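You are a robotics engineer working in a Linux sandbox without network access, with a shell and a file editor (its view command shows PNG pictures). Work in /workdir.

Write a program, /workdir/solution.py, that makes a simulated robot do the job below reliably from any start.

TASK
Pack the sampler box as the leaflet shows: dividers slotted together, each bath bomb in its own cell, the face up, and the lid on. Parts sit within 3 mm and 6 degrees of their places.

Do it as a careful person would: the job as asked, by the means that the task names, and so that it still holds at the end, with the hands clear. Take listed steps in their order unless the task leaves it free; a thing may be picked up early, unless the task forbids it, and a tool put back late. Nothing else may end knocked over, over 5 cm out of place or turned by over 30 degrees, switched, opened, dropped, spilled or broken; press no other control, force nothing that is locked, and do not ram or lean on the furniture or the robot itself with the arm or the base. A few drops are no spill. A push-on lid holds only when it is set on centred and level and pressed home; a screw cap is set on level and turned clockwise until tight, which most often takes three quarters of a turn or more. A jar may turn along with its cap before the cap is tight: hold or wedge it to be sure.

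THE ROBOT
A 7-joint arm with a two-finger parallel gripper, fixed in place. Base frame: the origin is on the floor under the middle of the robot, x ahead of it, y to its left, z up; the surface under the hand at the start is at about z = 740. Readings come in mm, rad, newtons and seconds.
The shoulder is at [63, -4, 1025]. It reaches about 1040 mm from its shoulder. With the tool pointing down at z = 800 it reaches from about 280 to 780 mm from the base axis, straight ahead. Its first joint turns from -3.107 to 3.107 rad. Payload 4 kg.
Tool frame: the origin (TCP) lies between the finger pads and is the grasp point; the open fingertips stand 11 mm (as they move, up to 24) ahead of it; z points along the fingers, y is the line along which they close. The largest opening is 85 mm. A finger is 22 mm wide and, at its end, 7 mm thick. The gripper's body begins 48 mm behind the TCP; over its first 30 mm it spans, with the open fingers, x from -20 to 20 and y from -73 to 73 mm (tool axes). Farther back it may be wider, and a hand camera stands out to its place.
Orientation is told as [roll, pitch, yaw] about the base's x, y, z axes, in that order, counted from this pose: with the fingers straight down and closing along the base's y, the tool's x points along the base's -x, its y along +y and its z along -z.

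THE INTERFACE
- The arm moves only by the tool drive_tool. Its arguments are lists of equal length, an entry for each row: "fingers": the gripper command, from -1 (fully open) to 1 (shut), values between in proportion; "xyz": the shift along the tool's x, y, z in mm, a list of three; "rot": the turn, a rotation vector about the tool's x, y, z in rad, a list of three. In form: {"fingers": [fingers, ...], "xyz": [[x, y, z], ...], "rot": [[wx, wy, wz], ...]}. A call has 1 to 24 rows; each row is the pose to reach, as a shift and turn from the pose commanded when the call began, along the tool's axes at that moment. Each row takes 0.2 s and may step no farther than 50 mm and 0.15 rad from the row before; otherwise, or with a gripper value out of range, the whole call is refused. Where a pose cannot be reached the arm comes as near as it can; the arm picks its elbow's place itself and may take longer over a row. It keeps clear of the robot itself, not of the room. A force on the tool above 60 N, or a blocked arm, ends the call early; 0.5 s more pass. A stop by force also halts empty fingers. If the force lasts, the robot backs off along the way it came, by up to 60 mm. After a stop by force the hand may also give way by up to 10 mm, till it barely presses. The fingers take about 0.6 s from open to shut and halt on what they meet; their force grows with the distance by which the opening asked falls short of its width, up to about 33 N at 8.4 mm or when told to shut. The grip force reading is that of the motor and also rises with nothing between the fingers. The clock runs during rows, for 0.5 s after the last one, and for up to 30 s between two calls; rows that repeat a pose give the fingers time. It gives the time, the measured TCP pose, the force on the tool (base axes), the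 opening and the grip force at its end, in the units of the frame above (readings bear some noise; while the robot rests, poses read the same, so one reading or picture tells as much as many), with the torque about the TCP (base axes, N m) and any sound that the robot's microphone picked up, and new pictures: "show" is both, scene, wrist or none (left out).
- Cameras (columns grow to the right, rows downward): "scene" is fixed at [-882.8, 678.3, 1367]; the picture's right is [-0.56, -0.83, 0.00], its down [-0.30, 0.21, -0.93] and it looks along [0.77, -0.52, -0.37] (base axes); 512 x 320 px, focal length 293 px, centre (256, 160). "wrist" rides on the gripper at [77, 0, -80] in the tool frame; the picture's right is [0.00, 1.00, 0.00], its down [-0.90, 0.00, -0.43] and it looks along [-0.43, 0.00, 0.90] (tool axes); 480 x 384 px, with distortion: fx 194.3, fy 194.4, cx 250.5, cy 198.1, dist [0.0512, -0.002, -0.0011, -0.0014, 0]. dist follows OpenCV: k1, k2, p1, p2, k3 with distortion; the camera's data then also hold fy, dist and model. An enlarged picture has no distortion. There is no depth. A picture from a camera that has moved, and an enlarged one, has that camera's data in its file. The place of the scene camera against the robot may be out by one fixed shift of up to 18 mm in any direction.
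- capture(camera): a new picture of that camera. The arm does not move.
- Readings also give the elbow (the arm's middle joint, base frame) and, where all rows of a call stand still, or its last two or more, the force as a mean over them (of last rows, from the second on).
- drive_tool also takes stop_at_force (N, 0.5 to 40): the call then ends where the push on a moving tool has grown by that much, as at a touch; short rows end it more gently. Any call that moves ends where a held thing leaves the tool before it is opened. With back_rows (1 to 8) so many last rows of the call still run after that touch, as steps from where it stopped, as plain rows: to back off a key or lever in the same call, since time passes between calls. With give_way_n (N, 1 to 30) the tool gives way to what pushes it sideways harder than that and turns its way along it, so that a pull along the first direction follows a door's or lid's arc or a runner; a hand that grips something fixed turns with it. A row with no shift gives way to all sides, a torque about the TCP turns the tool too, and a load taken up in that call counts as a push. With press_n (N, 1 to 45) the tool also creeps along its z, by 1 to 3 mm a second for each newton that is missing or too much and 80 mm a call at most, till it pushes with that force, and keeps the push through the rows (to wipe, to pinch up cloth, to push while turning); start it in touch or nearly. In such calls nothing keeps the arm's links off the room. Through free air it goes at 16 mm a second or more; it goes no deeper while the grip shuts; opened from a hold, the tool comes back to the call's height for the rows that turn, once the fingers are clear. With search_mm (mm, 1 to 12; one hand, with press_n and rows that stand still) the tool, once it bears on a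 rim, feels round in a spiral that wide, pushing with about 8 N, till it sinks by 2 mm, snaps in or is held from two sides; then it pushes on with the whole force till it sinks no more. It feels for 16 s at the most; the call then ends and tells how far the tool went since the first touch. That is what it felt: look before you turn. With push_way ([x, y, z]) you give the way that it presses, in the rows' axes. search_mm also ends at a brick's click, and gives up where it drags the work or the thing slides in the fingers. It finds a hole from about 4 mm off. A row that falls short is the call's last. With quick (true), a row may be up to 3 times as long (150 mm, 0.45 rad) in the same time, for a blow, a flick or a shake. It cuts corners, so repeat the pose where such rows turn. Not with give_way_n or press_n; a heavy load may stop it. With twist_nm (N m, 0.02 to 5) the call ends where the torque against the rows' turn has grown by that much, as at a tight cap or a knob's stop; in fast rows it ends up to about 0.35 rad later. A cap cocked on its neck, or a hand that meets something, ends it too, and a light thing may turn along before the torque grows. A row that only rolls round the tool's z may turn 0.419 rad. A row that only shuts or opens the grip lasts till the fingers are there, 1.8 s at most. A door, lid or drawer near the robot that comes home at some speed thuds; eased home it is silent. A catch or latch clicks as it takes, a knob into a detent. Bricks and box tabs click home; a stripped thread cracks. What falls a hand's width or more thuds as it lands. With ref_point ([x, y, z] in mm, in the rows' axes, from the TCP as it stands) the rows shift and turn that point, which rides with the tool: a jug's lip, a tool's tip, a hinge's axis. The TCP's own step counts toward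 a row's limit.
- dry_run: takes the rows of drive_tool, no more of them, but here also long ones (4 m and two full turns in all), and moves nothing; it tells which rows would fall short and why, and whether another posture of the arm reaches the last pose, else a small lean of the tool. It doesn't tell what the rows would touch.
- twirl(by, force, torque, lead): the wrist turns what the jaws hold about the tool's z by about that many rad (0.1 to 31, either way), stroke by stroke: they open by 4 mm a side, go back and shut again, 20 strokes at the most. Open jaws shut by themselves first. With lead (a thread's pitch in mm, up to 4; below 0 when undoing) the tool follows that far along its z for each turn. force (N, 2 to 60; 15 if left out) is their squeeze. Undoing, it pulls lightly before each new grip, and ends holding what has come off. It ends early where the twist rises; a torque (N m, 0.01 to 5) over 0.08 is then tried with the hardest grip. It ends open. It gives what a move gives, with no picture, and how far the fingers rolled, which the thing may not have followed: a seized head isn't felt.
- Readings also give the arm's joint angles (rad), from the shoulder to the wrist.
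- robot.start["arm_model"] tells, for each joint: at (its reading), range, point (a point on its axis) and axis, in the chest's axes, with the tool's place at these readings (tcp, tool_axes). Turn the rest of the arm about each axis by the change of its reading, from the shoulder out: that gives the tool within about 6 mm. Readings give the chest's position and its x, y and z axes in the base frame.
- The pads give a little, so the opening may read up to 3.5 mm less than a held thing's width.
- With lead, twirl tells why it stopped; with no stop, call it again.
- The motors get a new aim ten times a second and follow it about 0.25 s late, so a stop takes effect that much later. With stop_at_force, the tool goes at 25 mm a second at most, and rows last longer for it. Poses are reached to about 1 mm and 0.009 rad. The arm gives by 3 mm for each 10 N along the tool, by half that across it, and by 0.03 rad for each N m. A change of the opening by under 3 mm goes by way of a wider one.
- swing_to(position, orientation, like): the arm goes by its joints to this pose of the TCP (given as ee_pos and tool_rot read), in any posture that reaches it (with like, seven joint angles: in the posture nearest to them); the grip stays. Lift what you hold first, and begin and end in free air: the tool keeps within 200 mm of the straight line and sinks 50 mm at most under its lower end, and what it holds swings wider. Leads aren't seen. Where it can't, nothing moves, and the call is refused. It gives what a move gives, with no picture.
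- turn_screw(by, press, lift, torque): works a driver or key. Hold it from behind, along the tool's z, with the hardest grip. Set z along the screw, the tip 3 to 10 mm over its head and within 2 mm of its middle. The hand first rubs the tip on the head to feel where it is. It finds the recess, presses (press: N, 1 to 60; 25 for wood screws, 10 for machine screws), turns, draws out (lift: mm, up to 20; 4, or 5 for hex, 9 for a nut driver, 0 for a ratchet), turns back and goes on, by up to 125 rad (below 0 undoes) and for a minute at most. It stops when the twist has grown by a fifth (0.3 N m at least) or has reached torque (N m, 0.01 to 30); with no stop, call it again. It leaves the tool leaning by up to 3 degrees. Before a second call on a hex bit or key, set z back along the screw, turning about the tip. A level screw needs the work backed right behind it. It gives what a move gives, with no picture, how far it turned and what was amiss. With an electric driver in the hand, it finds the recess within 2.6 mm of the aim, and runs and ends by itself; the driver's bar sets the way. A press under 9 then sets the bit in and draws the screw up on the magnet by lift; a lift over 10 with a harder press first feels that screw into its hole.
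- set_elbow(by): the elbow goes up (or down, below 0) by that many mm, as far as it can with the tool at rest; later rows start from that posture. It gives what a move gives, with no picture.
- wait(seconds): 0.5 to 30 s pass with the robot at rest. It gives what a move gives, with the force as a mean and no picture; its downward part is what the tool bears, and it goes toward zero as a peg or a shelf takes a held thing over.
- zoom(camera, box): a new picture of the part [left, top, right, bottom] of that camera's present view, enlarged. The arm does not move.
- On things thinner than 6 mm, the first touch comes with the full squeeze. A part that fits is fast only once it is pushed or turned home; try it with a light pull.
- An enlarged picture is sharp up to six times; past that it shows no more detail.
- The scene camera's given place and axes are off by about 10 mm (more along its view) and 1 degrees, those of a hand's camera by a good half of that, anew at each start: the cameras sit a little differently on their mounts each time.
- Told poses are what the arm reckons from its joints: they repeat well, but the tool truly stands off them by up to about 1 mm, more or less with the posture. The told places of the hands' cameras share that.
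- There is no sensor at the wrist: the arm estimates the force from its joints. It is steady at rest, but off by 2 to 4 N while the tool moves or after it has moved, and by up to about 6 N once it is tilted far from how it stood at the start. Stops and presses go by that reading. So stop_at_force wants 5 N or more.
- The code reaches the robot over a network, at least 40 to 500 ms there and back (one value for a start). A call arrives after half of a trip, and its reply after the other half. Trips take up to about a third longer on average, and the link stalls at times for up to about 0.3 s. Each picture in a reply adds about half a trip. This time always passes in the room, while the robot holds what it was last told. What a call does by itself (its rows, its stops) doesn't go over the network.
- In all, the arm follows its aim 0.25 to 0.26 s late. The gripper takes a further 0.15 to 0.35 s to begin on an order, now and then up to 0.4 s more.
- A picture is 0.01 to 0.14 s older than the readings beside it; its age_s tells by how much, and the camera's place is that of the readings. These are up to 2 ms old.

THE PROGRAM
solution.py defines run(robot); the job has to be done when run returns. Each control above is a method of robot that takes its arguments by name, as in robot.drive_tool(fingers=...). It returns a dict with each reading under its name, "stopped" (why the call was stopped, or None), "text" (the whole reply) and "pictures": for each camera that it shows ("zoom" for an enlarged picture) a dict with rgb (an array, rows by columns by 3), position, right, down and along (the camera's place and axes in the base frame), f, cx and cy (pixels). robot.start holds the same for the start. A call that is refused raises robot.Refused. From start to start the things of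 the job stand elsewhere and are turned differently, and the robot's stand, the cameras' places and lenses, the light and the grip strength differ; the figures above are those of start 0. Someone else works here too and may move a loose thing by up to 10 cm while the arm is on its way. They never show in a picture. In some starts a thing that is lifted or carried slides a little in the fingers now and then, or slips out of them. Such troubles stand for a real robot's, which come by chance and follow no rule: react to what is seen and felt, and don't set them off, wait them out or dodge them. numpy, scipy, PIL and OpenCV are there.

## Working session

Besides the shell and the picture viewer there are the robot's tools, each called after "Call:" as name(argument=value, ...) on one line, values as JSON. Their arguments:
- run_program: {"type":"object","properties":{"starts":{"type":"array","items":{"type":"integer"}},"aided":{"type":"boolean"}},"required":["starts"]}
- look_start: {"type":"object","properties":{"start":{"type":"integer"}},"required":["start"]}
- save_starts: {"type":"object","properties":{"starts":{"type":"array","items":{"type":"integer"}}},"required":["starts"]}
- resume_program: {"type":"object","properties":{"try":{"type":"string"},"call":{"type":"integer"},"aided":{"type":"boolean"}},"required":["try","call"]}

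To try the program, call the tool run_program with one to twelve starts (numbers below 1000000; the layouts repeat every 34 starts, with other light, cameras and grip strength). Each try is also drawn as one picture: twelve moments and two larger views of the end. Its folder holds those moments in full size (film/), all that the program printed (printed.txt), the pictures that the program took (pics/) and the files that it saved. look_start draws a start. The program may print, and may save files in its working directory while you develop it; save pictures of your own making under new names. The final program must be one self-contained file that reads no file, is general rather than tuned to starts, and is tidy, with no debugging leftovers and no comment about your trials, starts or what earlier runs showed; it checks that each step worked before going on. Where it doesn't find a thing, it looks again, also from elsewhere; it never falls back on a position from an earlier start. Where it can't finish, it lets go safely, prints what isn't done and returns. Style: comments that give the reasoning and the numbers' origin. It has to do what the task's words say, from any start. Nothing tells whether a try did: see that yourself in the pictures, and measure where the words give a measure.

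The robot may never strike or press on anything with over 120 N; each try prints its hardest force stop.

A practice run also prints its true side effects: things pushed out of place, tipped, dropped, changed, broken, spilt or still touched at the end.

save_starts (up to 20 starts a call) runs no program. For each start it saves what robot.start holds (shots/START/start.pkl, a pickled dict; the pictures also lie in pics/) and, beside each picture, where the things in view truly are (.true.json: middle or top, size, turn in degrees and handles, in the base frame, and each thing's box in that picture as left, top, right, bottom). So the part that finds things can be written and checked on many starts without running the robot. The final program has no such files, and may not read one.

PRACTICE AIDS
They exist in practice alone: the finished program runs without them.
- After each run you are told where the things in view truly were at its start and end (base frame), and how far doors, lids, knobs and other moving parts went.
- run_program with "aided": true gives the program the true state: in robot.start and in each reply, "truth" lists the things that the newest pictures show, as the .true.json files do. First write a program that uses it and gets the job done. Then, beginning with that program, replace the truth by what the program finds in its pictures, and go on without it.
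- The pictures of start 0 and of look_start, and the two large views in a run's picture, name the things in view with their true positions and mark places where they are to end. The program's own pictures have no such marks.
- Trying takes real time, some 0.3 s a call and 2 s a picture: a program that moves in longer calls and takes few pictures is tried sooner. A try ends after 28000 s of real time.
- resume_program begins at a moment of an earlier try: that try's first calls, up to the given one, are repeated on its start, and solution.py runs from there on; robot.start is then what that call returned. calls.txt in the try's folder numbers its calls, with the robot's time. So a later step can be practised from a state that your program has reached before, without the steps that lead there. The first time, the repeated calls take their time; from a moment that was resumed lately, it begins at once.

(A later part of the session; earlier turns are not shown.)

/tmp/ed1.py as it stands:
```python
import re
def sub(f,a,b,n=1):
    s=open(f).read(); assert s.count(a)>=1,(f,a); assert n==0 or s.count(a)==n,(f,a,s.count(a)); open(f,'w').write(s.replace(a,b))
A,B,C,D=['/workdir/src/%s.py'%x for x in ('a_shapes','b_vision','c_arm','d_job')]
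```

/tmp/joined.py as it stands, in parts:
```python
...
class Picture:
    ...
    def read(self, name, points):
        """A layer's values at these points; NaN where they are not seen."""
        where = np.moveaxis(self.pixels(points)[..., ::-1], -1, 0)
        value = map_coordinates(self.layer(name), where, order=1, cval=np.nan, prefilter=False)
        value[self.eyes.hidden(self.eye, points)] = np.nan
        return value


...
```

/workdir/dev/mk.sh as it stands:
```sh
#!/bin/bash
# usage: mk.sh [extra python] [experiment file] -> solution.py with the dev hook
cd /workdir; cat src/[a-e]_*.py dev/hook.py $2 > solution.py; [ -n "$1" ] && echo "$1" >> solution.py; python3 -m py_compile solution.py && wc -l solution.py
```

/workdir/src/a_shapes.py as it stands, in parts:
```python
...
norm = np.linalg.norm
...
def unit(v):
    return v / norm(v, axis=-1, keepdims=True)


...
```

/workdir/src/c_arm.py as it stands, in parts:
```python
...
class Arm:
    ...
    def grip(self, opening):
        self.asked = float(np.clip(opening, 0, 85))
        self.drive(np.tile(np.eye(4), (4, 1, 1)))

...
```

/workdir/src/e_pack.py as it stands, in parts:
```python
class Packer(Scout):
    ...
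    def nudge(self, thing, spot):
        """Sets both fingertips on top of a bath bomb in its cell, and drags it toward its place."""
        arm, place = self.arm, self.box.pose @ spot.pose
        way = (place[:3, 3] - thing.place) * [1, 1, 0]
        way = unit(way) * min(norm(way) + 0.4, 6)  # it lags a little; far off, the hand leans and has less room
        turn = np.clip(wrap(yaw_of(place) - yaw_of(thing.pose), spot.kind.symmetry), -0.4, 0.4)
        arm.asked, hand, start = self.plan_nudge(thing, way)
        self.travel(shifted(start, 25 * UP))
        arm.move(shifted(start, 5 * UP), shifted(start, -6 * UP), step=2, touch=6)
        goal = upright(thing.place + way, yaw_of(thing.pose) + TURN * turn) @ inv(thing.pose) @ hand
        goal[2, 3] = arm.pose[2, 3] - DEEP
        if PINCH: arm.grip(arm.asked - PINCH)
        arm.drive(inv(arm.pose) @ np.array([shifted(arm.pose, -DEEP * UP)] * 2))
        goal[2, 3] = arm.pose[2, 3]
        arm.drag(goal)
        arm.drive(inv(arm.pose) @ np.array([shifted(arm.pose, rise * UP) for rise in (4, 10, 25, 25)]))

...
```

```bash
cd /workdir; cat src/b_vision.py src/d_job.py; cat dev/x9.py
```

```text
# ---------------------------------------------------------------- pictures

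class Eyes:
    """What all pictures share: the camera's true seat, the table's colour, the leaflet."""

    def __init__(self):
        self.mount = np.eye(4)   # true camera in the frame of the told one
        self.neutral = np.zeros(2, np.float32)
        self.sheet = None        # pose of the leaflet's sheet, which hides things

    def hidden(self, eye, points):
        """Whether the sheet stands between the eye and the points."""
        if self.sheet is None:
            return np.zeros(np.broadcast(eye, points).shape[:-1], bool)
        to_sheet = inv(self.sheet)
        a, b = apply(to_sheet, eye), apply(to_sheet, points)
        share = a[..., 2:] / (a[..., 2:] - b[..., 2:] + 1e-9)
        hit = a + share * (b - a)
        return ((a[..., 2] * b[..., 2] < 0) & (abs(hit[..., 0]) < SHEET_SIZE[0] / 2)
                & (hit[..., 1] > -10) & (hit[..., 1] < SHEET_SIZE[1]))


def camera_pose(data):
    pose = frame(data['position'])
    u, _, v = np.linalg.svd(np.array([data['right'], data['down'], data['along']]).T)
    pose[:3, :3] = u @ v  # the told axes are rounded
    return pose


def to_pixels(data, local):
    """Points in the camera's axes to (column, row); OpenCV's lens model."""
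    depth = np.maximum(local[..., 2], 1e-3)
    x, y = np.clip(local[..., 0] / depth, -3, 3), np.clip(local[..., 1] / depth, -3, 3)
    if 'dist' in data:
        k1, k2, p1, p2, k3 = data['dist']
        r2 = np.minimum(x * x + y * y, 4)  # the polynomial turns back far outside the picture
        k = 1 + r2 * (k1 + r2 * (k2 + r2 * k3))
        x, y = (x * k + 2 * p1 * x * y + p2 * (r2 + 2 * x * x),
                y * k + 2 * p2 * x * y + p1 * (r2 + 2 * y * y))
    return np.stack([data['cx'] + data['f'] * x, data['cy'] + data.get('fy', data['f']) * y], -1)


class Picture:
    """A wrist picture that can be read at points in space."""

    def __init__(self, eyes, data, hand, gap):
        self.eyes, self.data, self.hand, self.gap = eyes, data, hand, gap
        self.told = camera_pose(data)
        # A light blur takes out the grain; the 8 keeps dark pixels from seeming coloured.
        rgb = cv2.GaussianBlur(data['rgb'].astype(np.float32), (0, 0), 0.6 * max(1, data['f'] / 300))
        self.light = rgb.mean(2) / np.percentile(rgb.mean(2), 80)
        self.chroma = np.log((rgb[..., [0, 2]] + 8) / (rgb[..., 1:2] + 8))
        self.layers = {}

    @property
    def camera(self):
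        return self.told @ self.eyes.mount

    @property
    def eye(self):
        return self.camera[:3, 3]

    def pixels(self, points):
        # The told centre counts from the picture's corner, array indices from a pixel's middle.
        return to_pixels(self.data, apply(inv(self.camera), points)) - 0.5

    def fingers(self):
        """Mask of the pixels that the fingers cover."""
        mask = np.zeros(self.light.shape, np.uint8)
        around = unit(grid([-1, 1], [-1, 1], [-1, 1])) * 1.5
        for side in (1, -1):
            balls = finger_balls(self.gap, side)
            for group in (balls[:6], balls[6:9], balls[8:]):
                shell = (group[:, None, :3] + group[:, None, 3:] * around).reshape(-1, 3)
                corners = np.round(self.pixels(apply(self.hand, shell))).astype(np.int32)
                cv2.fillConvexPoly(mask, cv2.convexHull(corners), 1)
        return mask > 0

    def erase(self, corners):
        """Takes the colour out of a convex body, so that it is not taken for something else."""
        hull = cv2.convexHull(np.round(self.pixels(corners)).astype(np.int32))
        mask = cv2.fillConvexPoly(np.zeros(self.light.shape, np.uint8), hull, 1)
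        self.chroma[mask > 0] = self.eyes.neutral
        self.layers = {}

    def layer(self, name):
        """Brightness, or how much of a colour each pixel has (1 is usual); NaN on the fingers."""
        if name not in self.layers:
            if name == 'light':
                value = self.light.copy()
            else:
                hue, usual, most = COLOURS[name]
                c, s = np.cos(rad(hue)), np.sin(rad(hue))
                chroma = self.chroma - self.eyes.neutral
                # Nothing is left 34 degrees off the hue; neighbouring hues are 36 or more apart.
                strength = chroma @ [c, s] - 1.5 * abs(chroma @ [-s, c])
                value = np.maximum(np.minimum(strength / usual, (most - norm(chroma, axis=-1)) / 0.05), 0)
            value[self.fingers()] = np.nan
            self.layers[name] = value
        return self.layers[name]

    def read(self, name, points):
        """A layer's values at these points; NaN where they are not seen."""
        where = np.moveaxis(self.pixels(points)[..., ::-1], -1, 0)
        value = map_coordinates(self.layer(name), where, order=1, cval=np.nan, prefilter=False)
        value[self.eyes.hidden(self.eye, points)] = np.nan
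        return value


SCAN_STEP = 3.0  # as wide as a divider, so that none falls between the grid's lines


def top_view(pictures, layer, xy, z):
    """A layer mapped onto a level plane; steep and near views count most."""
    points = np.dstack([xy, np.full(xy.shape[:2], z)])
    total, weights = 0.0, 1e-12
    for picture in pictures:
        value = np.minimum(picture.read(layer, points), 1)
        weight = np.isfinite(value) * (100 / norm(points - picture.eye, axis=-1)) ** 6
        total, weights = total + weight * np.nan_to_num(value), weights + weight
    view = (total / weights).astype(np.float32)
    return 0.8 * view + 0.2 * cv2.GaussianBlur(view, (0, 0), 2)  # so that a match peaks in its middle


def scan(pictures, its_kind, middle, radius, count=1):
    """The best matches of a kind's colour marks around a place: (score up to 1, pose)."""
    n = int(radius / SCAN_STEP)
    pad = int(max(norm(points[:, :2], axis=1).max() for _, points, _ in its_kind.marks) / SCAN_STEP) + 1
    axis = np.arange(-n - pad, n + pad + 1) * SCAN_STEP
    xy = np.stack(np.meshgrid(middle[0] + axis, middle[1] + axis, indexing='ij'), -1)
    views = {key: top_view(pictures, key[0], xy, middle[2] + key[1])
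             for key in {(layer, z) for layer, points, _ in its_kind.marks for z in points[:, 2]}}
    best = np.full((2 * n + 1, 2 * n + 1), -1, np.float32)
    best_yaw = np.zeros_like(best)
    for yaw in its_kind.yaws:
        score = np.zeros_like(best)
        for layer, points, weight in its_kind.marks:
            cells = np.round(apply(upright((0, 0, 0), yaw), points) / SCAN_STEP).astype(int) + pad
            for (i, j, _), z in zip(cells, points[:, 2]):
                score += weight / len(points) * views[layer, z][i:i + 2 * n + 1, j:j + 2 * n + 1]
        best_yaw[score > best] = yaw
        best = np.maximum(best, score)
    xy, found = xy[pad:-pad, pad:-pad], []
    for _ in range(count):
        at = np.unravel_index(best.argmax(), best.shape)
        pose = upright((*xy[at], middle[2]), float(best_yaw[at]))
        found.append((float(best[at]), pose))
        # No second match inside this one: blank its body and 22 mm around it.
        half = abs(its_kind.hull).max(0)[:2] if its_kind.hull is not None else np.zeros(2)
        local = (xy - pose[:2, 3]) @ pose[:2, :2]
        best[(abs(local) < half * [1.5, 1] + 18).all(-1)] = -1
    return found


def outline(picture, corners):
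    """Samples on a convex body's outline: points, outward normals and tangents."""
    order = cv2.convexHull(picture.pixels(corners).astype(np.float32), returnPoints=False)[:, 0]
    points, tangents = [], []
    for a, b in zip(corners[order], corners[np.roll(order, -1)]):
        count = int(norm(b - a) / 6) + 1
        points += [a + (b - a) * (k + 0.5) / count for k in range(count)]
        tangents += [unit(b - a)] * count
    points, tangents = np.array(points), np.array(tangents)
    normals = unit(np.cross(points - picture.eye, tangents))
    normals *= np.sign(((points - corners.mean(0)) * normals).sum(1))[:, None]
    return points, normals, tangents


def find_edges(picture, its_kind, pose, reach):
    """Looks for a kind's edges within reach of where the pose puts them.

    Each edge found spans a plane with the eye.  Gives the model's points (its own
    frame), the normals of those planes, the edges' contrast, and how many were in view.
    """
    groups = [(layer, apply(pose, points), way @ pose[:3, :3].T, along @ pose[:3, :3].T)
              for layer, points, way, along in its_kind.edges]
    if its_kind.hull is not None:
        groups.append((its_kind.colour, *outline(picture, apply(pose, its_kind.hull))))
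    # Edges are as soft as the pixels are large, or about 1 mm at the best.
    soft = max(1.0, 1.2 * norm(pose[:3, 3] - picture.eye) / picture.data['f'])
    step = soft / 4
    offsets = np.arange(-int(reach / step) - 4, int(reach / step) + 5) * step
    found, in_view = [], 0
    for layer, points, ways, tangents in groups:
        line = points[:, None] + offsets[:, None] * ways[:, None]
        profile = np.mean([picture.read(layer, line + t * tangents[:, None]) for t in (-0.8, 0, 0.8)], 0)
        seen = np.isfinite(profile).all(1)
        in_view += seen.sum()
        fall = -gaussian_filter1d(np.nan_to_num(profile), 1.6, order=1, mode='nearest') * 4
        peak = fall[:, 3:-3].argmax(1) + 3
        left, top, right = (fall[np.arange(len(peak)), peak + k] for k in (-1, 0, 1))
        good = seen & (top > np.maximum(left, right)) & (top > (0.02 if layer == 'light' else 0.05))
        exact = offsets[peak] + step * (left - right) / (2 * (left - 2 * top + right) - 1e-9)
        planes = unit(np.cross(points + exact[:, None] * ways - picture.eye, tangents))
        contrast = np.minimum(top / (0.12 if layer == 'light' else 0.25), 1)
        found.append(np.c_[apply(inv(pose), points), planes, contrast][good])
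    found = np.vstack(found)
    return found[:, :3], found[:, 3:6], found[:, 6], in_view


def fit(pictures, its_kind, pose, doubt, reaches=(6, 4, 2.5, 1.5, 1.5), axes=None):
    """Refines a pose on the edges in the pictures.

    doubt: how far the pose may be out along and about its own axes, or the given ones.
    Also gives the share of the edge samples in view that lie on the result, in the
    worst picture.
    """
    first, share = pose, 0.0
    turn = np.eye(6) if axes is None else np.kron(np.eye(2), axes.T @ pose[:3, :3])
    stiff = turn.T / np.square(doubt) @ turn
    for reach in reaches:
        edges = [find_edges(picture, its_kind, pose, reach) for picture in pictures]
        points, planes, contrast = (np.concatenate([e[k] for e in edges]) for k in range(3))
        eyes = np.vstack([np.tile(p.eye, (len(e[0]), 1)) for p, e in zip(pictures, edges)])
        if len(points) < 8:
            return first, 0.0
        for _ in range(5):
            miss = ((apply(pose, points) - eyes) * planes).sum(1)
            local = planes @ pose[:3, :3]
            slope = np.c_[local, np.cross(points, local)]
            # Edges are good to about 0.5 mm; those far off belong to something else.
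            weight = contrast / (1 + (miss / (reach / 3)) ** 2) ** 2 / 0.5 ** 2
            moved = inv(first) @ pose
            drift = np.r_[moved[:3, 3], Rotation.from_matrix(moved[:3, :3]).as_rotvec()]
            change = -np.linalg.solve(slope.T * weight @ slope + stiff,
                                      slope.T @ (weight * miss) + stiff @ drift)
            pose = pose @ frame(change[:3], change[3:])
        hits = np.split(abs(miss) < 1.0, np.cumsum([len(e[0]) for e in edges])[:-1])
        share = min(hit.sum() / max(e[3], 12) for hit, e in zip(hits, edges))
    return pose, share


def turn_face(picture, pose):
    """The face's pose, turned so that its lenses lie where the gold is missing; None if they don't show."""
    poses = [upright(pose[:3, 3], yaw) for yaw in every(1)]
    gold = np.nan_to_num(picture.read('gold', np.array([apply(p, LENSES) for p in poses])), nan=1)
    gold = gaussian_filter1d(np.minimum(gold, 1).mean(1), 3, mode='wrap')
    return poses[gold.argmin()] if np.ptp(gold) > 0.25 else None


def find_belt(picture, middle):
    """The clearest crease that runs across a round bath bomb: its depth (percent) and its axis.

    The belt meets the ball in a dark hairline, 2.5 beside the middle.  Upright, that
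    line hugs the outline and is not counted.  The marbling shows least in the
    strongest of the three colours.
    """
    scale = picture.data['f'] / norm(middle - picture.eye)
    light = 100 * np.log(picture.data['rgb'].max(2).astype(np.float32) + 8)
    picture.layers['crease'] = np.clip(cv2.GaussianBlur(light, (0, 0), 0.45 * scale)
                                       - cv2.GaussianBlur(light, (0, 0), 0.2 * scale), -1.2, 1.2)
    turns = Rotation.from_euler('ZY', grid(every(2), rad(np.arange(44, 137, 2)))).as_matrix()
    best = np.zeros(len(turns))
    for beside in (1.75, 2.5, 3.25):  # the middle itself is only known to about 0.7
        points = ring(19.3, beside, 64) @ turns.transpose(0, 2, 1)
        facing = points @ unit(picture.eye - middle) > 0.6 * 19.3
        depth = np.zeros(facing.shape)
        depth[facing] = np.nan_to_num(picture.read('crease', points[facing] + middle))
        best = np.maximum(best, depth.sum(1) / np.maximum(facing.sum(1), 16))
    return best.max(), turns[best.argmax(), :, 2]


# ---------------------------------------------------------------- the job

TRIES = 8    # for each part
TOUCH = 8    # N; the force reading is off by up to 4 N while the hand moves
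DETOUR = 18  # the cost of setting a bath bomb down on the way and taking it anew
NUDGES = 4   # in one try

# How far a pose may be out along and about its own axes, before a fit.
ON_TABLE = (10, 10, 0.3, FIXED, FIXED, 0.1)  # its height is known
LOOSE = (10, 10, 10, 0.05, 0.05, 0.1)

# Survey poses: distance from the shoulder, azimuth and pitch (degrees).  Together they show
# all of the table that the arm reaches, and the leaflet from three sides.
SURVEY = ((430, 5, 18), (600, 25, 30), (430, 45, 18), (600, 65, 30), (430, 85, 18))


def standing(its_kind):
    """The doubt for a part that stands upright; a bath bomb's outline tells nothing of its turn."""
    return 10, 10, its_kind.rest[1], FIXED, FIXED, 0.1 if len(its_kind.yaws) > 1 else FIXED


class Scout:
    """Knows where everything is, gets about among it, and looks for what is not known."""

    def __init__(self, robot):
        self.eyes = Eyes()
        self.arm = Arm(robot, self.eyes)
        self.table = TABLE
        self.box = self.leaflet = None
        self.loose = []       # parts that are still to be packed
        self.packed = []      # parts in their places, posed in the box
        self.held = None      # posed in the tool's frame
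        self.way_back = None  # where the hand was before it went in close
        self.surveys = 0

    def space(self, gap, without=None, load=None):
        things = [self.leaflet, self.box, *self.loose]
        things += [Thing(spot.kind, self.box.pose @ spot.pose) for spot in self.packed]
        return Space(self.arm, self.table, [t for t in things if t and t is not without], gap, load)

    def travel(self, goal):
        self.way_back = None
        space = self.space(max(self.arm.gap, self.arm.asked), load=self.held)
        self.arm.move(*space.route(self.arm.pose, goal), step=28 if self.held else 44)
        self.arm.raise_elbow()
        self.way_back = goal

    def views(self, point, distances):
        """Free hand poses that show a point clear of the fingers: poses, costs, lines of sight."""
        choices = grid(every(15), rad([-12, 0, 10, 20, 30, 42, 55]), rad([-20, 0, 20]), rad([-8, -18]), distances)
        poses = hand_poses(np.c_[np.zeros((len(choices), 3)), choices[:, :3]])
        rays = poses[:, :3, 0] * np.sin(choices[:, 3:4]) + poses[:, :3, 2] * np.cos(choices[:, 3:4])
        eyes = point - rays * choices[:, 4:]
        poses = shifted(poses, eyes - poses[:, :3, :3] @ CAMERA)
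        space = self.space(max(self.arm.gap, self.arm.asked), load=self.held)
        gaps = space.gaps(poses)
        good = (gaps[:, 0] > 12) & (gaps[:, 1:].min(1) > 15) & (-rays[:, 2] > 0.5)
        good &= ~self.eyes.hidden(eyes[:, None], point + ring(22, 0, 6)).any(1)
        if not good.any():
            raise Mishap('no place was found to look from')
        cost = 3 * np.arccos(-rays[:, 2]) + 2 * abs(choices[:, 2]) - choices[:, 3] + np.log(choices[:, 4])
        return poses[good], cost[good], rays[good]

    def go_and_see(self, point, distance, like=None):
        """Brings the camera over a point, with the hand turned much as it is or is to be."""
        poses, cost, _ = self.views(point, [distance, 1.3 * distance])
        turn = apart(poses, self.arm.pose if like is None else like)[1]
        self.travel(poses[np.argmin(cost + 0.5 * turn)])

    def survey(self):
        """Pictures of the whole table from 390 above it, well over the leaflet; each time from elsewhere."""
        height, turn = TABLE + 390, (0, -10, 10)[self.surveys % 3]
        self.surveys += 1
        poses = hand_poses([[*apply(upright(self.arm.shoulder, rad(a + turn)), np.array([r, 0, 0]))[:2],
                             height, rad(a + turn), rad(pitch), 0] for r, a, pitch in SURVEY])
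        if self.box:
            self.travel(poses[0])
        else:
            self.arm.move(shifted(self.arm.pose, (height - self.arm.pose[2, 3]) * UP))
            self.arm.swing(poses[0])
        pictures = []
        for pose in poses:
            self.arm.move(pose)
            pictures.append(self.arm.look())
        return pictures

    def workspace(self):
        """Middle and half width of the square that holds all that the arm can reach of the table."""
        return np.r_[self.arm.shoulder[:2] + [430, 380], self.table], 560

    def find_furniture(self, pictures):
        """The lid, the leaflet and the box, in this order: each would confuse the next."""
        middle, radius = self.workspace()
        self.loose = []
        for lid in self.notice(pictures, LID, middle, radius, 1):
            for picture in pictures:
                picture.erase(apply(lid.pose, LID.hull * [1.1, 1.1, 1]))
        self.find_leaflet(pictures)
        score, pose = scan(pictures, BOX, middle, radius)[0]
        if score > 0.45 and not self.packed:
            self.box = Thing(BOX, pose)

    def find_leaflet(self, pictures):
        middle, radius = self.workspace()
        self.eyes.sheet = None
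        # Picture by picture, since some show it from behind.
        matches = [scan([picture], LEAFLET, middle + [150, 150, 0], radius)[0] for picture in pictures]
        score, pose = max(matches, key=lambda match: match[0])
        if score > 0.55:
            showing = [picture for picture, match in zip(pictures, matches) if match[0] > 0.8 * score]
            self.leaflet = Thing(LEAFLET, fit(showing, LEAFLET, pose, ON_TABLE, (14, 10, 6, 4))[0])
        if self.leaflet:
            self.eyes.sheet = self.leaflet.pose @ SHEET

    def find_parts(self, pictures):
        middle, radius = self.workspace()
        for its_kind in (FACE, *ROUND.values()):
            self.notice(pictures, its_kind, middle, radius, 4)
        # The dividers' rack shares a pan with the lid; far from it, hoses look much like them.
        for lid in [thing for thing in self.loose if thing.kind is LID]:
            for its_kind in (TEAL, GOLD):
                self.notice(pictures, its_kind, lid.place, 300, 2)

    def notice(self, pictures, its_kind, middle, radius, count):
        """Scans for a kind of part and brings the list of loose parts up to date."""
        found = []
        for score, pose in scan(pictures, its_kind, np.r_[middle[:2], self.table + its_kind.rest[0]], radius, count):
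            places = [self.box.pose @ spot.pose for spot in self.packed if spot.kind is its_kind]
            if score < its_kind.least or any(apart(pose, place)[0] < 20 for place in places):
                continue
            same = [t for t in self.loose if t.kind is its_kind and apart(t.pose, pose)[0] < 20]
            thing = same[0] if same else Thing(its_kind, pose)
            thing.pose, thing.score = pose, score
            self.loose += [] if same else [thing]
            found.append(thing)
        return found

    def calibrate(self):
        """Finds the camera's true seat on the hand, and the table's height, from the empty box.

        Views from all sides tell a shift of the camera from a shift of the box, leaning
        views give the heights, near and far ones tell a turn of the camera from a shift.
        """
        poses, _, rays = self.views(self.box.place + FLOOR * UP, [215, 340])
        poses = poses[(rays[:, 2] < -np.cos(rad(27))) & (poses[:, 2, 2] < -np.cos(rad(36)))]
        chosen = [poses[np.argmax(poses[:, 2, 3])]]
        while len(chosen) < 7:
            nearest = np.min([np.dot([1, 200], apart(poses, pose)) for pose in chosen], 0)
            chosen.append(poses[nearest.argmax()])
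        chosen.sort(key=lambda pose: wrap(yaw_of(pose) - self.arm.azimuth(self.box.place)))
        sights = []
        for pose in chosen:
            self.travel(pose)
            picture = self.arm.look(self.box.bounds(20))
            score, pose = scan([picture], BOX, self.box.place, 30)[0]
            pose, share = fit([picture], EMPTY_BOX, pose, LOOSE, (9, 6, 4, 2.5, 1.5, 1.5))
            if share > 0.5:
                points, planes, contrast, _ = find_edges(picture, EMPTY_BOX, pose, 1.5)
                sights.append((picture.told, points, planes @ picture.camera[:3, :3], contrast))
                box = pose
        if len(sights) < 6:
            raise Mishap('the box is not where it was seen')

        def misses(x):
            pose, mount = upright(x[:3], x[3]), frame(x[4:7], x[7:])
            return np.concatenate([(apply(inv(told @ mount) @ pose, points) * planes).sum(1) * contrast
                                   for told, points, planes, contrast in sights])

        x = least_squares(misses, np.r_[box[:3, 3], yaw_of(box), np.zeros(6)], loss='soft_l1', f_scale=0.3,
                          x_scale=[1, 1, 1, 0.01, 1, 1, 1, 0.01, 0.01, 0.01]).x
        if np.percentile(abs(misses(x)), 80) > 1.0:
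            raise Mishap('the box moved while it was measured')
        self.box.pose, self.table, self.eyes.mount = upright(x[:3], x[3]), x[2], frame(x[4:7], x[7:])

    def get_bearings(self):
        pictures = self.survey()
        # Most of what is bright in these pictures is the table.
        self.eyes.neutral = np.median(np.vstack([p.chroma[(p.light > 0.85) & ~p.fingers()] for p in pictures]), 0)
        self.find_furniture(pictures)
        if not self.box:
            raise Mishap('the box was not found')
        self.calibrate()
        self.find_leaflet(pictures)
        self.find_parts(pictures)

    def measure_box(self, picture):
        """Follows the box by its rim; tells whether it is still about where it was."""
        pose, share = fit([picture], BOX, self.box.pose, ON_TABLE, (4, 2.5, 1.5, 1.5))
        if share < 0.5:
            return False
        self.box.pose = upright((*pose[:2, 3], self.table), yaw_of(pose))
        return True

    def look_in_box(self, like=None):
        """A near picture of the box, which is searched for if it has been moved."""
        for distance in (215, 330, 420):
            self.go_and_see(self.box.place + 20 * UP, distance, like)
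            picture = self.arm.look(self.box.bounds(10) if distance < 300 else None)
            if self.measure_box(picture) and distance < 300:
                return picture
            score, pose = scan([picture], BOX, self.box.place, 140)[0]
            if score > 0.35:
                # The box looks the same after half a turn: keep to the side that was begun.
                yaw = yaw_of(self.box.pose)
                pose = upright(pose[:3, 3], yaw + wrap(yaw_of(pose) - yaw, np.pi))
                self.box.pose = fit([picture], BOX, pose, ON_TABLE, (9, 6, 4, 2.5))[0]
                self.go_and_see(self.box.place + 20 * UP, 215, like)
                picture = self.arm.look(self.box.bounds(10))
                if self.measure_box(picture):
                    return picture
        raise Mishap('the box was not found again')

    def search(self, its_kind, place):
        """Looks around a place; someone may have moved a part by 100, or it may have rolled."""
        self.go_and_see(np.r_[place[:2], self.table + 20], 300)
        self.notice([self.arm.look()], its_kind, place, 170, 3)

    def look_all_over(self):
        pictures = self.survey()
        self.find_furniture(pictures)
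        self.look_in_box()
        self.find_parts(pictures)

    def cell_of(self, pose):
        """The cell of the box that a pose lies in, or None."""
        place = (inv(self.box.pose) @ pose)[:2, 3]
        return np.round(place / CELL).astype(int) if abs(place).max() < WALL else None

    def trouble(self, thing):
        """For choosing among like parts: a sure match first, and then the one at the handiest distance."""
        if self.cell_of(thing.pose) is not None:
            return -1
        hidden = self.eyes.hidden(thing.place + 400 * UP, thing.place + ring(40, 0, 6)).any()
        unsure = max(1.4 * thing.kind.least - thing.score, 0)
        return abs(norm((thing.place - self.arm.shoulder)[:2]) - 500) + 400 * hidden + 1e4 * unsure

    def find_roll(self, thing, doubtful):
        """Finds how a round bath bomb has rolled, if it shows a crease or is doubted otherwise."""
        first = self.arm.look(thing.bounds(0))
        depth, axis = find_belt(first, thing.place + 17 * UP)
        if depth < 0.6 and not doubtful:
            return
        # The marbling may mimic a crease.  Seen along the belt, the outline settles that,
        # and shows at which end the flat is.
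        poses, cost, rays = self.views(thing.place + 17 * UP, [150, 190])
        self.travel(poses[np.argmin(cost + 15 * abs(rays @ axis) - 5 * norm(rays[:, :2], axis=1))])
        pictures, options = [first, self.arm.look(thing.bounds(6))], []
        ends = [axis @ thing.pose[:3, :3] * side for side in (1, -1)]
        for thing.roll in [np.zeros(3)] + [unit(np.cross(UP, end)) * np.arccos(end[2]) for end in ends]:
            pose, share = fit(pictures, thing.shape, thing.pose, standing(thing.kind))
            options.append((share - 0.05 * thing.roll.any(), pose, thing.roll))
        _, thing.pose, thing.roll = max(options, key=lambda option: option[0])

def _meas(p,spot):
    pic=p.look_in_box(); pl=p.box.pose@spot.pose
    near=p.arm.look(Thing(spot.kind,pl).bounds(12))
    q0=_fit([pic],spot.kind,pl,(5,5,.3,FIXED,FIXED,FIXED),(8,6,4,2.5,1.5))[0]
    q,sq=_fit([near],spot.kind,pl,(5,5,.3,FIXED,FIXED,FIXED),(8,6,4,2.5,1.5))
    if spot.kind is FACE: q=turn_face(near,q)
    o=inv(pl)@q
    return q,np.r_[o[:2,3],np.degrees(wrap(yaw_of(o),np.pi))],(inv(pl)@q0)[:2,3],sq
def EXPERIMENT(p):
    global DEEP,PINCH,TURN
    spot=SPOT
    if p.held: p.put(spot)
    p.loose=[t for t in p.loose if p.cell_of(t.pose) is None]
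    if spot in p.packed: p.packed.remove(spot)
    rg=np.random.default_rng(1); q,o,o0,sq=_meas(p,spot); pn=Packer.plan_nudge; info=[]
    def plan(s,t,w):
        r=pn(s,t,w); info.append('gap %.0f %s sh %.1f'%(r[0],_hand(inv(s.box.pose)@r[1]).split(' ',3)[3][:-1],apart(r[1],r[2])[0])); return r
    Packer.plan_nudge=plan
    for k in range(N):
        DEEP,PINCH,TURN=VAR[k%len(VAR)]; a=rg.uniform(0,6.28)
        to=np.zeros(3) if norm(o[:2])>2 or abs(o[2])>4 else np.r_[AMP*np.cos(a),AMP*np.sin(a),rg.choice([-8,8])*(spot.kind is FACE)]
        b=p.box.pose
        try: p.nudge(Thing(spot.kind,q),Thing(spot.kind,spot.pose@upright((*to[:2],0),rad(to[2]))))
        except Mishap as e: print(e); p.arm.move(p.way_back)
        q2,o2,o0,sq=_meas(p,spot)
        print('d%.1f p%d t%.1f'%(DEEP,PINCH,TURN),info[-1],'want',(to-o).round(1),'miss',(o2-to).round(1),'at',o2[:2].round(1),'%.2f'%sq); q,o=q2,o2
```

```bash
cd /workdir; dev/mk.sh "RESUME=('029_start4',206); SPOT=STEPS[2][2]; N=14; AMP=4; VAR=[(0.5,0,1.0)]" dev/x9.py; grep -n "PACKED\|picked\|let go" runs/029_start4/log.txt | head -30
```

```text
1769 solution.py
13:  [38] picked  teal divider (698 30 817 h-42 p0 r-0) gap 2.7 q3 0.17
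16:  [42] let go (-1 29 41 h-0 p0 r-0) part (0.6 28.3 3.5|-179.6 t0.1) gap 2.7
21:[49] t=111 PACKED teal divider
24:  [56] picked  teal divider (718 56 818 h-42 p5 r0) gap 2.7 q3 0.26
27:  [60] let go (-3 -29 42 h-0 p5 r1) part (0.6 -28.6 3.6|-179.7 t0.1) gap 2.7
32:[67] t=150 PACKED teal divider
35:  [74] picked  gold divider (738 84 820 h-42 p15 r-0) gap 2.7 q3 0.37
38:  [78] let go (28 8 44 h-90 p15 r-0) part (28.5 -0.1 4.1|90.0 t0.1) gap 2.7
43:[85] t=188 PACKED gold divider
46:  [92] picked  gold divider (764 105 818 h-42 p5 r-0) gap 2.7 q3 0.28
49:  [96] let go (-28 2 42 h-90 p5 r-0) part (-27.5 0.1 3.8|89.9 t0.1) gap 2.7
54:[103] t=224 PACKED gold divider
58:  [111] picked  pink bath bomb (501 259 798 h29 p-5 r0) gap 35.1 q3 -0.07
61:  [115] let go (-54 55 57 h-45 p-5 r-0) part (-56.4 57.6 13.2|-15.2 t0.1) gap 35.1
107:[179] t=374 PACKED pink bath bomb
111:  [188] picked  blue bath bomb (461 325 798 h44 p-0 r0) gap 35.1 q3 -0.13
114:  [192] let go (-1 54 50 h-90 p-0 r0) part (-0.3 56.3 7.7|-75.0 t0.2) gap 35.1
119:[198] t=408 PACKED blue bath bomb
123:  [206] picked  green bath bomb (410 403 801 h43 p5 r5) gap 32.7 q3 -0.21
126:  [210] let go (55 56 59 h-45 p6 r5) part (57.4 57.0 11.7|-29.9 t0.5) gap 32.7
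```

Call:
resume_program(try="029_start4", call=206, aided=true)

```text
start 4: the program ran to its end; ended at 675 s after 126 calls; force stops 0; side effects: none; picture: runs/033_start4/film.png
truly, at the start (base frame, mm): sampler box middle [665.0, 374.0, 763.0], turned -121.0 degrees; card divider middle [698.0, 29.0, 758.0], turned -42.0 degrees; card divider middle [720.0, 53.0, 758.0], turned -42.0 degrees; card divider middle [742.0, 78.0, 758.0], turned -42.0 degrees; card divider middle [764.0, 102.0, 758.0], turned -42.0 degrees; mini bath bomb middle [578.0, 163.0, 758.0], turned 129.0 degrees; mini bath bomb middle [376.0, 310.0, 758.0], turned -86.0 degrees; mini bath bomb middle [518.0, 724.0, 758.0], turned -154.0 degrees; mini bath bomb middle [184.0, 548.0, 758.0], turned 26.0 degrees; mini face bath bomb middle [487.0, 571.0, 755.0], turned -161.0 degrees; mini bath bomb middle [431.0, 531.0, 762.0], turned 120.0 degrees; mini bath bomb middle [411.0, 405.0, 762.0], turned 107.0 degrees; mini bath bomb middle [460.0, 324.0, 758.0], turned -141.0 degrees; mini bath bomb middle [500.0, 256.0, 758.0], turned -44.0 degrees; sampler lid middle [847.0, 194.0, 765.0], turned -42.0 degrees; bath bomb pan middle [402.0, 523.0, 745.0], turned -45.0 degrees
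truly, at the end (base frame, mm): sampler box middle [662.0, 377.0, 763.0], turned -121.0 degrees; card divider middle [637.0, 393.0, 758.0], turned 59.0 degrees; card divider middle [686.0, 363.0, 758.0], turned 59.0 degrees; card divider middle [676.0, 402.0, 758.0], turned -32.0 degrees; card divider middle [647.0, 354.0, 758.0], turned -31.0 degrees; mini bath bomb middle [578.0, 163.0, 758.0], turned 129.0 degrees; mini bath bomb middle [376.0, 310.0, 758.0], turned -86.0 degrees; mini bath bomb middle [518.0, 724.0, 758.0], turned -154.0 degrees; mini bath bomb middle [184.0, 548.0, 758.0], turned 26.0 degrees; mini face bath bomb middle [487.0, 571.0, 755.0], turned -161.0 degrees; mini bath bomb middle [431.0, 531.0, 762.0], turned 121.0 degrees; mini bath bomb middle [643.0, 455.0, 762.0], turned 73.0 degrees; mini bath bomb middle [613.0, 406.0, 762.0], turned 144.0 degrees; mini bath bomb middle [584.0, 360.0, 762.0], turned -55.0 degrees; sampler lid middle [847.0, 195.0, 765.0], turned -42.0 degrees; divider pan middle [797.0, 139.0, 747.0], turned -42.0 degrees
  [210] let go (55 55 59 h-45 p5 r5) part (56.8 56.6 12.2|-30.3 t0.2) gap 32.7
d0.5 p0 t1.0 gap 21 h-45 p5 r5 sh 0.0 want [-3.4 -2.7 -0. ] miss [-2.   0.7  0. ] at [-2.   0.7] 1.00
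d0.5 p0 t1.0 gap 18 h-105 p-0 r5 sh 0.0 want [ 2.  -0.7 -0. ] miss [ 0.  -0.7  0. ] at [ 0.  -0.7] 1.00
d0.5 p0 t1.0 gap 18 h-30 p5 r5 sh 0.0 want [ 2.4  3.9 -0. ] miss [-0.5  0.5  0. ] at [2.  3.6] 1.00
d0.5 p0 t1.0 gap 18 h-30 p5 r5 sh 0.0 want [-2.  -3.6 -0. ] miss [1.1 2.3 0. ] at [1.1 2.3] 0.95
d0.5 p0 t1.0 gap 21 h-30 p5 r5 sh 0.0 want [-1.1 -2.3 -0. ] miss [0.8 2.3 0. ] at [0.8 2.3] 0.98
d0.5 p0 t1.0 gap 18 h-15 p5 r0 sh 0.1 want [-0.8 -2.3 -0. ] miss [0.1 1.2 0. ] at [0.1 1.2] 0.95
d0.5 p0 t1.0 gap 21 h-105 p-0 r5 sh 0.0 want [-3.5  1.  -0. ] miss [ 2.4 -0.8  0. ] at [-0.9  1.4] 1.00
d0.5 p0 t1.0 gap 21 h-45 p5 r0 sh 0.0 want [-2.9 -2.6 -0. ] miss [0.7 0.7 0. ] at [-3.1 -0.5] 0.95
d0.5 p0 t1.0 gap 18 h-75 p5 r5 sh 0.0 want [ 3.1  0.5 -0. ] miss [ 0.9 -0.9 -0. ] at [ 0.9 -0.9] 1.00
d0.5 p0 t1.0 gap 21 h-90 p5 r5 sh 0.0 want [-4.7 -0.   0. ] miss [ 2.1 -0.1 -0. ] at [-1.8 -1. ] 1.00
d0.5 p0 t1.0 gap 18 h-60 p5 r5 sh 0.0 want [1.8 1.  0. ] miss [-0.4  0.1 -0. ] at [-0.4  0.1] 1.00
d0.5 p0 t1.0 gap 18 h15 p5 r-5 sh 0.0 want [ 1.3 -4.   0. ] miss [ 0.6  1.4 -0. ] at [ 1.6 -2.5] 0.93
d0.5 p0 t1.0 gap 21 h30 p5 r-5 sh 0.0 want [-1.6  2.5  0. ] miss [-2.8  1.7 -0. ] at [-2.8  1.7] 0.98
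d0.5 p0 t1.0 gap 18 h60 p0 r-5 sh 0.0 want [ 2.8 -1.7  0. ] miss [ 0.1 -0.   0. ] at [ 0.1 -0. ] 0.98
calls 332 pictures 31 clock 674.6 cpu 27
```

```bash
cd /workdir; python3 - <<'E'
exec(open('/tmp/ed1.py').read()); E_='/workdir/src/e_pack.py'
sub(E_,"        if PINCH: arm.grip(arm.asked - PINCH)\n","")
sub(E_,"way = unit(way) * min(norm(way) + 0.4, 6)","way = unit(way) * min(PINCH * norm(way) + 0.4, 6)")
E
sed -i "s/'d%.1f p%d t%.1f'/'d%.1f g%.1f t%.1f'/" dev/x9.py; grep -v " fit " runs/032*/log.txt | cut -c1-150 | tail -26; dev/mk.sh "RESUME=('029_start0',284); SPOT=STEPS[3][1]; N=21; AMP=3; VAR=[(1,1.7,1.7),(0.3,1.7,1.7),(2,1.7,1.7)]" dev/x9.py; grep -n "PACKED\|picked\|let go" runs/029_start0/log.txt | sed -n 20,34p
```

```text
      [456] stopped in row 17: the force on the tool changed by as much   [493.0, 256.1, 785.5] [1.7, 0.3, 0.3] 24.8
  box moved [-1.5  0.5] -0.0
d1.0 p5 t1.0 gap 25 h57 p-0 r0 sh 0.0 want [2.4 1.3 2.4] miss [-0.3  0.3 -2.4] at [-0.3  0.3] 1.00
      [466] stopped in row 16: the force on the tool changed by as much   [491.2, 259.6, 785.7] [0.8, -0.3, 1.2] 24.8
d3.0 p5 t1.0 gap 25 h42 p-0 r0 sh 0.0 want [ 2.8 -0.6 -5.6] miss [-1.6  1.5  4.6] at [0.8 1.2] 1.00
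      [475] stopped in row 16: the force on the tool changed by as much   [490.9, 260.3, 785.5] [-0.7, 0.1, 0.6] 24.8
d1.0 p0 t1.0 gap 25 h41 p-0 r0 sh 0.0 want [ 1.6 -1.8 -4.6] miss [0.  0.6 1.6] at [2.5 0. ] 1.00
      [484] stopped in row 16: the force on the tool changed by as much   [493.2, 261.2, 785.6] [-0.4, -0.6, 0.8] 24.8
d3.0 p0 t1.0 gap 25 h53 p-0 r0 sh 0.0 want [-2.5 -0.   6.4] miss [ 0.1  1.4 -4.4] at [0.1 1.4] 1.00
      [493] stopped in row 16: the force on the tool changed by as much   [490.9, 260.1, 785.3] [0.1, -1.3, 1.2] 24.8
d5.0 p0 t1.0 gap 25 h40 p-0 r0 sh 0.0 want [-0.1 -1.4  4.4] miss [-2.7  0.2 -2.4] at [-2.7  0.2] 1.00
      [503] stopped in row 17: the force on the tool changed by as much   [490.5, 256.6, 785.6] [0.8, 0.1, 1.5] 24.8
d1.0 p5 t1.0 gap 25 h42 p-0 r0 sh 0.1 want [ 2.7 -0.2  2.4] miss [-0.2  0.5 -0.4] at [-0.2  0.5] 1.00
      [512] stopped in row 16: the force on the tool changed by as much   [490.7, 259.4, 785.8] [1.2, 0.0, 0.6] 24.8
d3.0 p5 t1.0 gap 25 h44 p-0 r0 sh 0.0 want [ 2.7 -0.9  8.4] miss [-1.4  2.  -6.4] at [1.  1.5] 1.00
      [522] stopped in row 16: the force on the tool changed by as much   [491.7, 260.4, 785.4] [0.3, -1.3, 1.2] 24.8
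d1.0 p0 t1.0 gap 25 h46 p-0 r0 sh 0.0 want [-3.5 -1.8 -9.6] miss [0.3 0.7 4.6] at [-2.2  0.5] 1.00
      [532] stopped in row 17: the force on the tool changed by as much   [490.5, 257.1, 785.6] [0.4, -1.0, 0.6] 24.8
d3.0 p0 t1.0 gap 25 h41 p-0 r0 sh 0.0 want [ 2.2 -0.5  3.4] miss [ 0.   1.4 -1.4] at [0.  1.4] 1.00
      [540] stopped in row 16: the force on the tool changed by as much   [491.6, 260.0, 785.8] [-0.3, 0.3, -0.1] 24.8
d5.0 p0 t1.0 gap 25 h43 p-0 r0 sh 0.0 want [ 0.4 -3.9 -6.6] miss [-3.1  0.9  3.7] at [-2.7 -1.6] 1.00
      [550] stopped in row 17: the force on the tool changed by as much   [492.1, 254.5, 785.5] [1.0, -0.1, 0.4] 24.8
d1.0 p5 t1.0 gap 25 h55 p-0 r0 sh 0.0 want [2.7 1.6 4.3] miss [-0.6  1.9 -3.3] at [-0.6  1.9] 1.00
      [560] stopped in row 17: the force on the tool changed by as much   [489.6, 259.3, 785.7] [-0.8, -0.9, 1.0] 24.8
d3.0 p5 t1.0 gap 25 h41 p-0 r0 sh 0.0 want [ 0.6 -1.9  3.3] miss [-0.5  2.  -1.3] at [-0.5  2. ] 1.00
calls 567 pictures 347 clock 1008.4 cpu 19
1768 solution.py
94:  [164] let go (1 57 51 h90 p0 r0) part (0.1 56.7 7.0|15.2 t0.3) gap 34.4
99:[170] t=339 PACKED blue bath bomb
103:  [178] picked  purple bath bomb (366 124 798 h12 p-0 r0) gap 34.9 q3 0.12
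106:  [182] let go (-57 -1 51 h-0 p-0 r0) part (-56.6 0.2 7.4|-15.1 t0.2) gap 34.9
118:[197] t=388 PACKED purple bath bomb
122:  [205] picked  purple bath bomb (120 312 798 h86 p-0 r0) gap 34.9 q3 -0.21
125:  [209] let go (58 0 50 h0 p0 r0) part (57.2 0.4 6.9|-90.0 t0.1) gap 34.9
130:[215] t=420 PACKED purple bath bomb
133:  [222] picked  face bath bomb (374 655 783 h46 p6 r-0) gap 42.0 q3 0.03
136:  [227] let go (2 -2 57 h119 p6 r-0) part (0.6 0.1 28.7|59.2 t0.1) gap 42.0
175:[284] t=551 PACKED face bath bomb
179:  [292] picked  pink bath bomb (144 409 802 h71 p-0 r-5) gap 34.9 q3 -0.02
182:  [296] let go (55 -55 51 h45 p-0 r-5) part (55.4 -56.5 8.0|-30.0 t0.2) gap 34.9
187:[302] t=583 PACKED pink bath bomb
191:  [311] picked  blue bath bomb (277 287 802 h56 p0 r-0) gap 35.1 q3 0.02
```

Call:
resume_program(try="029_start0", call=284, aided=true)

```text
start 0: the program ran to its end; ended at 838 s after 175 calls; force stops 0; side effects: none; picture: runs/034_start0/film.png
truly, at the start (base frame, mm): sampler box middle [495.0, 247.0, 763.0], turned -1.0 degrees; card divider middle [584.0, -64.0, 758.0], turned -46.0 degrees; card divider middle [608.0, -41.0, 758.0], turned -46.0 degrees; card divider middle [632.0, -18.0, 758.0], turned -46.0 degrees; card divider middle [655.0, 5.0, 758.0], turned -46.0 degrees; mini bath bomb middle [107.0, 500.0, 758.0], turned -79.0 degrees; mini bath bomb middle [237.0, 346.0, 762.0], turned -17.0 degrees; mini bath bomb middle [359.0, 479.0, 762.0], turned 35.0 degrees; mini bath bomb middle [368.0, 124.0, 758.0], turned 49.0 degrees; mini face bath bomb middle [378.0, 657.0, 751.0], turned -132.0 degrees; mini bath bomb middle [122.0, 312.0, 758.0], turned -73.0 degrees; mini bath bomb middle [322.0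, 175.0, 758.0], turned -37.0 degrees; mini bath bomb middle [279.0, 287.0, 762.0], turned -164.0 degrees; mini bath bomb middle [148.0, 409.0, 762.0], turned 75.0 degrees; sampler lid middle [744.0, 90.0, 765.0], turned -46.0 degrees; bath bomb pan middle [296.0, 416.0, 745.0], turned -45.0 degrees
truly, at the end (base frame, mm): sampler box middle [494.0, 259.0, 763.0], turned -3.0 degrees; card divider middle [494.0, 287.0, 758.0], turned -3.0 degrees; card divider middle [492.0, 231.0, 758.0], turned -3.0 degrees; card divider middle [465.0, 261.0, 758.0], turned 88.0 degrees; card divider middle [522.0, 258.0, 758.0], turned 88.0 degrees; mini bath bomb middle [441.0, 317.0, 762.0], turned -122.0 degrees; mini bath bomb middle [495.0, 316.0, 762.0], turned -1.0 degrees; mini bath bomb middle [554.0, 312.0, 762.0], turned 19.0 degrees; mini bath bomb middle [437.0, 262.0, 762.0], turned 35.0 degrees; mini face bath bomb middle [493.0, 260.0, 755.0], turned -63.0 degrees; mini bath bomb middle [550.0, 257.0, 762.0], turned -161.0 degrees; mini bath bomb middle [322.0, 175.0, 758.0], turned -37.0 degrees; mini bath bomb middle [279.0, 287.0, 762.0], turned -164.0 degrees; mini bath bomb middle [148.0, 409.0, 762.0], turned 75.0 degrees; sampler lid middle [744.0, 89.0, 765.0], turned -46.0 degrees; bath bomb pan middle [296.0, 416.0, 745.0], turned -45.0 degrees
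d1.0 g1.7 t1.7 gap 21 h61 p-0 r0 sh 0.0 want [-3.3 -1.5  6.4] miss [ 0.6  1.7 -3.5] at [-2.4  1.4] 1.00
d0.3 g1.7 t1.7 gap 21 h34 p-0 r0 sh 0.0 want [ 2.4 -1.4 -4.5] miss [-0.8  1.   3.6] at [-0.8  1. ] 1.00
d2.0 g1.7 t1.7 gap 21 h33 p6 r0 sh 0.0 want [ 3.6 -1.9  4.4] miss [ 1.8  0.8 -0.4] at [ 4.6 -0.2] 1.00
d1.0 g1.7 t1.7 gap 21 h52 p-0 r0 sh 0.0 want [-4.6  0.2 -7.6] miss [-0.4  0.9  1.6] at [-0.4  0.9] 1.00
d0.3 g1.7 t1.7 gap 21 h46 p-0 r0 sh 0.0 want [-2.3  0.5 -9.6] miss [ 0.6 -0.8  7.6] at [-2.1  0.6] 1.00
d2.0 g1.7 t1.7 gap 25 h44 p-0 r0 sh 0.0 want [ 2.1 -0.6  0.4] miss [0.6 0.3 0.6] at [0.6 0.3] 1.00
d1.0 g1.7 t1.7 gap 21 h60 p-0 r0 sh 0.0 want [-3.4 -1.2  7.4] miss [-1.6  1.3 -3.4] at [-4.4  0.3] 1.00
d0.3 g1.7 t1.7 gap 21 h49 p-0 r0 sh 0.0 want [ 4.4 -0.3 -4.6] miss [-2.   2.   4.6] at [-2.  2.] 1.00
d2.0 g1.7 t1.7 gap 25 h34 p-0 r0 sh 0.1 want [ 2.  -2.  -4.6] miss [ 0.8 -0.   1.6] at [ 0.8 -0. ] 1.00
d1.0 g1.7 t1.7 gap 21 h61 p-0 r0 sh 0.0 want [-3.7 -0.7  6.4] miss [ 0.   1.8 -5.4] at [-2.9  1.1] 1.00
d0.3 g1.7 t1.7 gap 25 h47 p-0 r0 sh 0.0 want [ 2.9 -1.1 -2.6] miss [-1.   0.9  0.6] at [-1.   0.9] 1.00
d2.0 g1.7 t1.7 gap 21 h30 p-0 r0 sh 0.0 want [-0.   1.9 -8.6] miss [-0.5  2.2  3.6] at [-1.5  5.1] 0.97
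d1.0 g1.7 t1.7 gap 21 h40 p-0 r0 sh 0.0 want [ 1.5 -5.1  4.4] miss [-0.2  1.1 -0.4] at [-0.2  1.1] 1.00
d0.3 g1.7 t1.7 gap 21 h59 p-0 r0 sh 0.0 want [ 2.2  1.1 -7.6] miss [-1.3  1.2  6.6] at [0.7 3.4] 1.00
d2.0 g1.7 t1.7 gap 25 h43 p-0 r0 sh 0.0 want [-0.7 -3.4  1.4] miss [-0.9 -1.5  0.6] at [-0.9 -1.5] 1.00
d1.0 g1.7 t1.7 gap 21 h45 p-0 r0 sh 0.0 want [ 0.6  4.4 -8.6] miss [-0.8  2.3  0.6] at [-1.   5.3] 1.00
d0.3 g1.7 t1.7 gap 21 h37 p-0 r0 sh 0.0 want [ 1.  -5.3  7.4] miss [-1.1  1.6 -4.4] at [-1.1  1.6] 1.00
d2.0 g1.7 t1.7 gap 25 h40 p-0 r0 sh 0.0 want [ 1.1 -1.6  4.4] miss [0.4 0.2 1.5] at [0.4 0.2] 1.00
d1.0 g1.7 t1.7 gap 21 h46 p-6 r0 sh 0.0 want [-3.4  0.1 -9.5] miss [-3.1  1.4  5.5] at [-6.1  1.7] 1.00
d0.3 g1.7 t1.7 gap 21 h42 p-6 r0 sh 0.0 want [ 6.1 -1.7  2.5] miss [-3.9  1.7 -1.5] at [-3.9  1.7] 1.00
d2.0 g1.7 t1.7 gap 25 h43 p-0 r0 sh 0.1 want [ 3.9 -1.7  1.5] miss [0.6 0.9 0.5] at [0.6 0.9] 1.00
calls 459 pictures 329 clock 837.9 cpu 13
```

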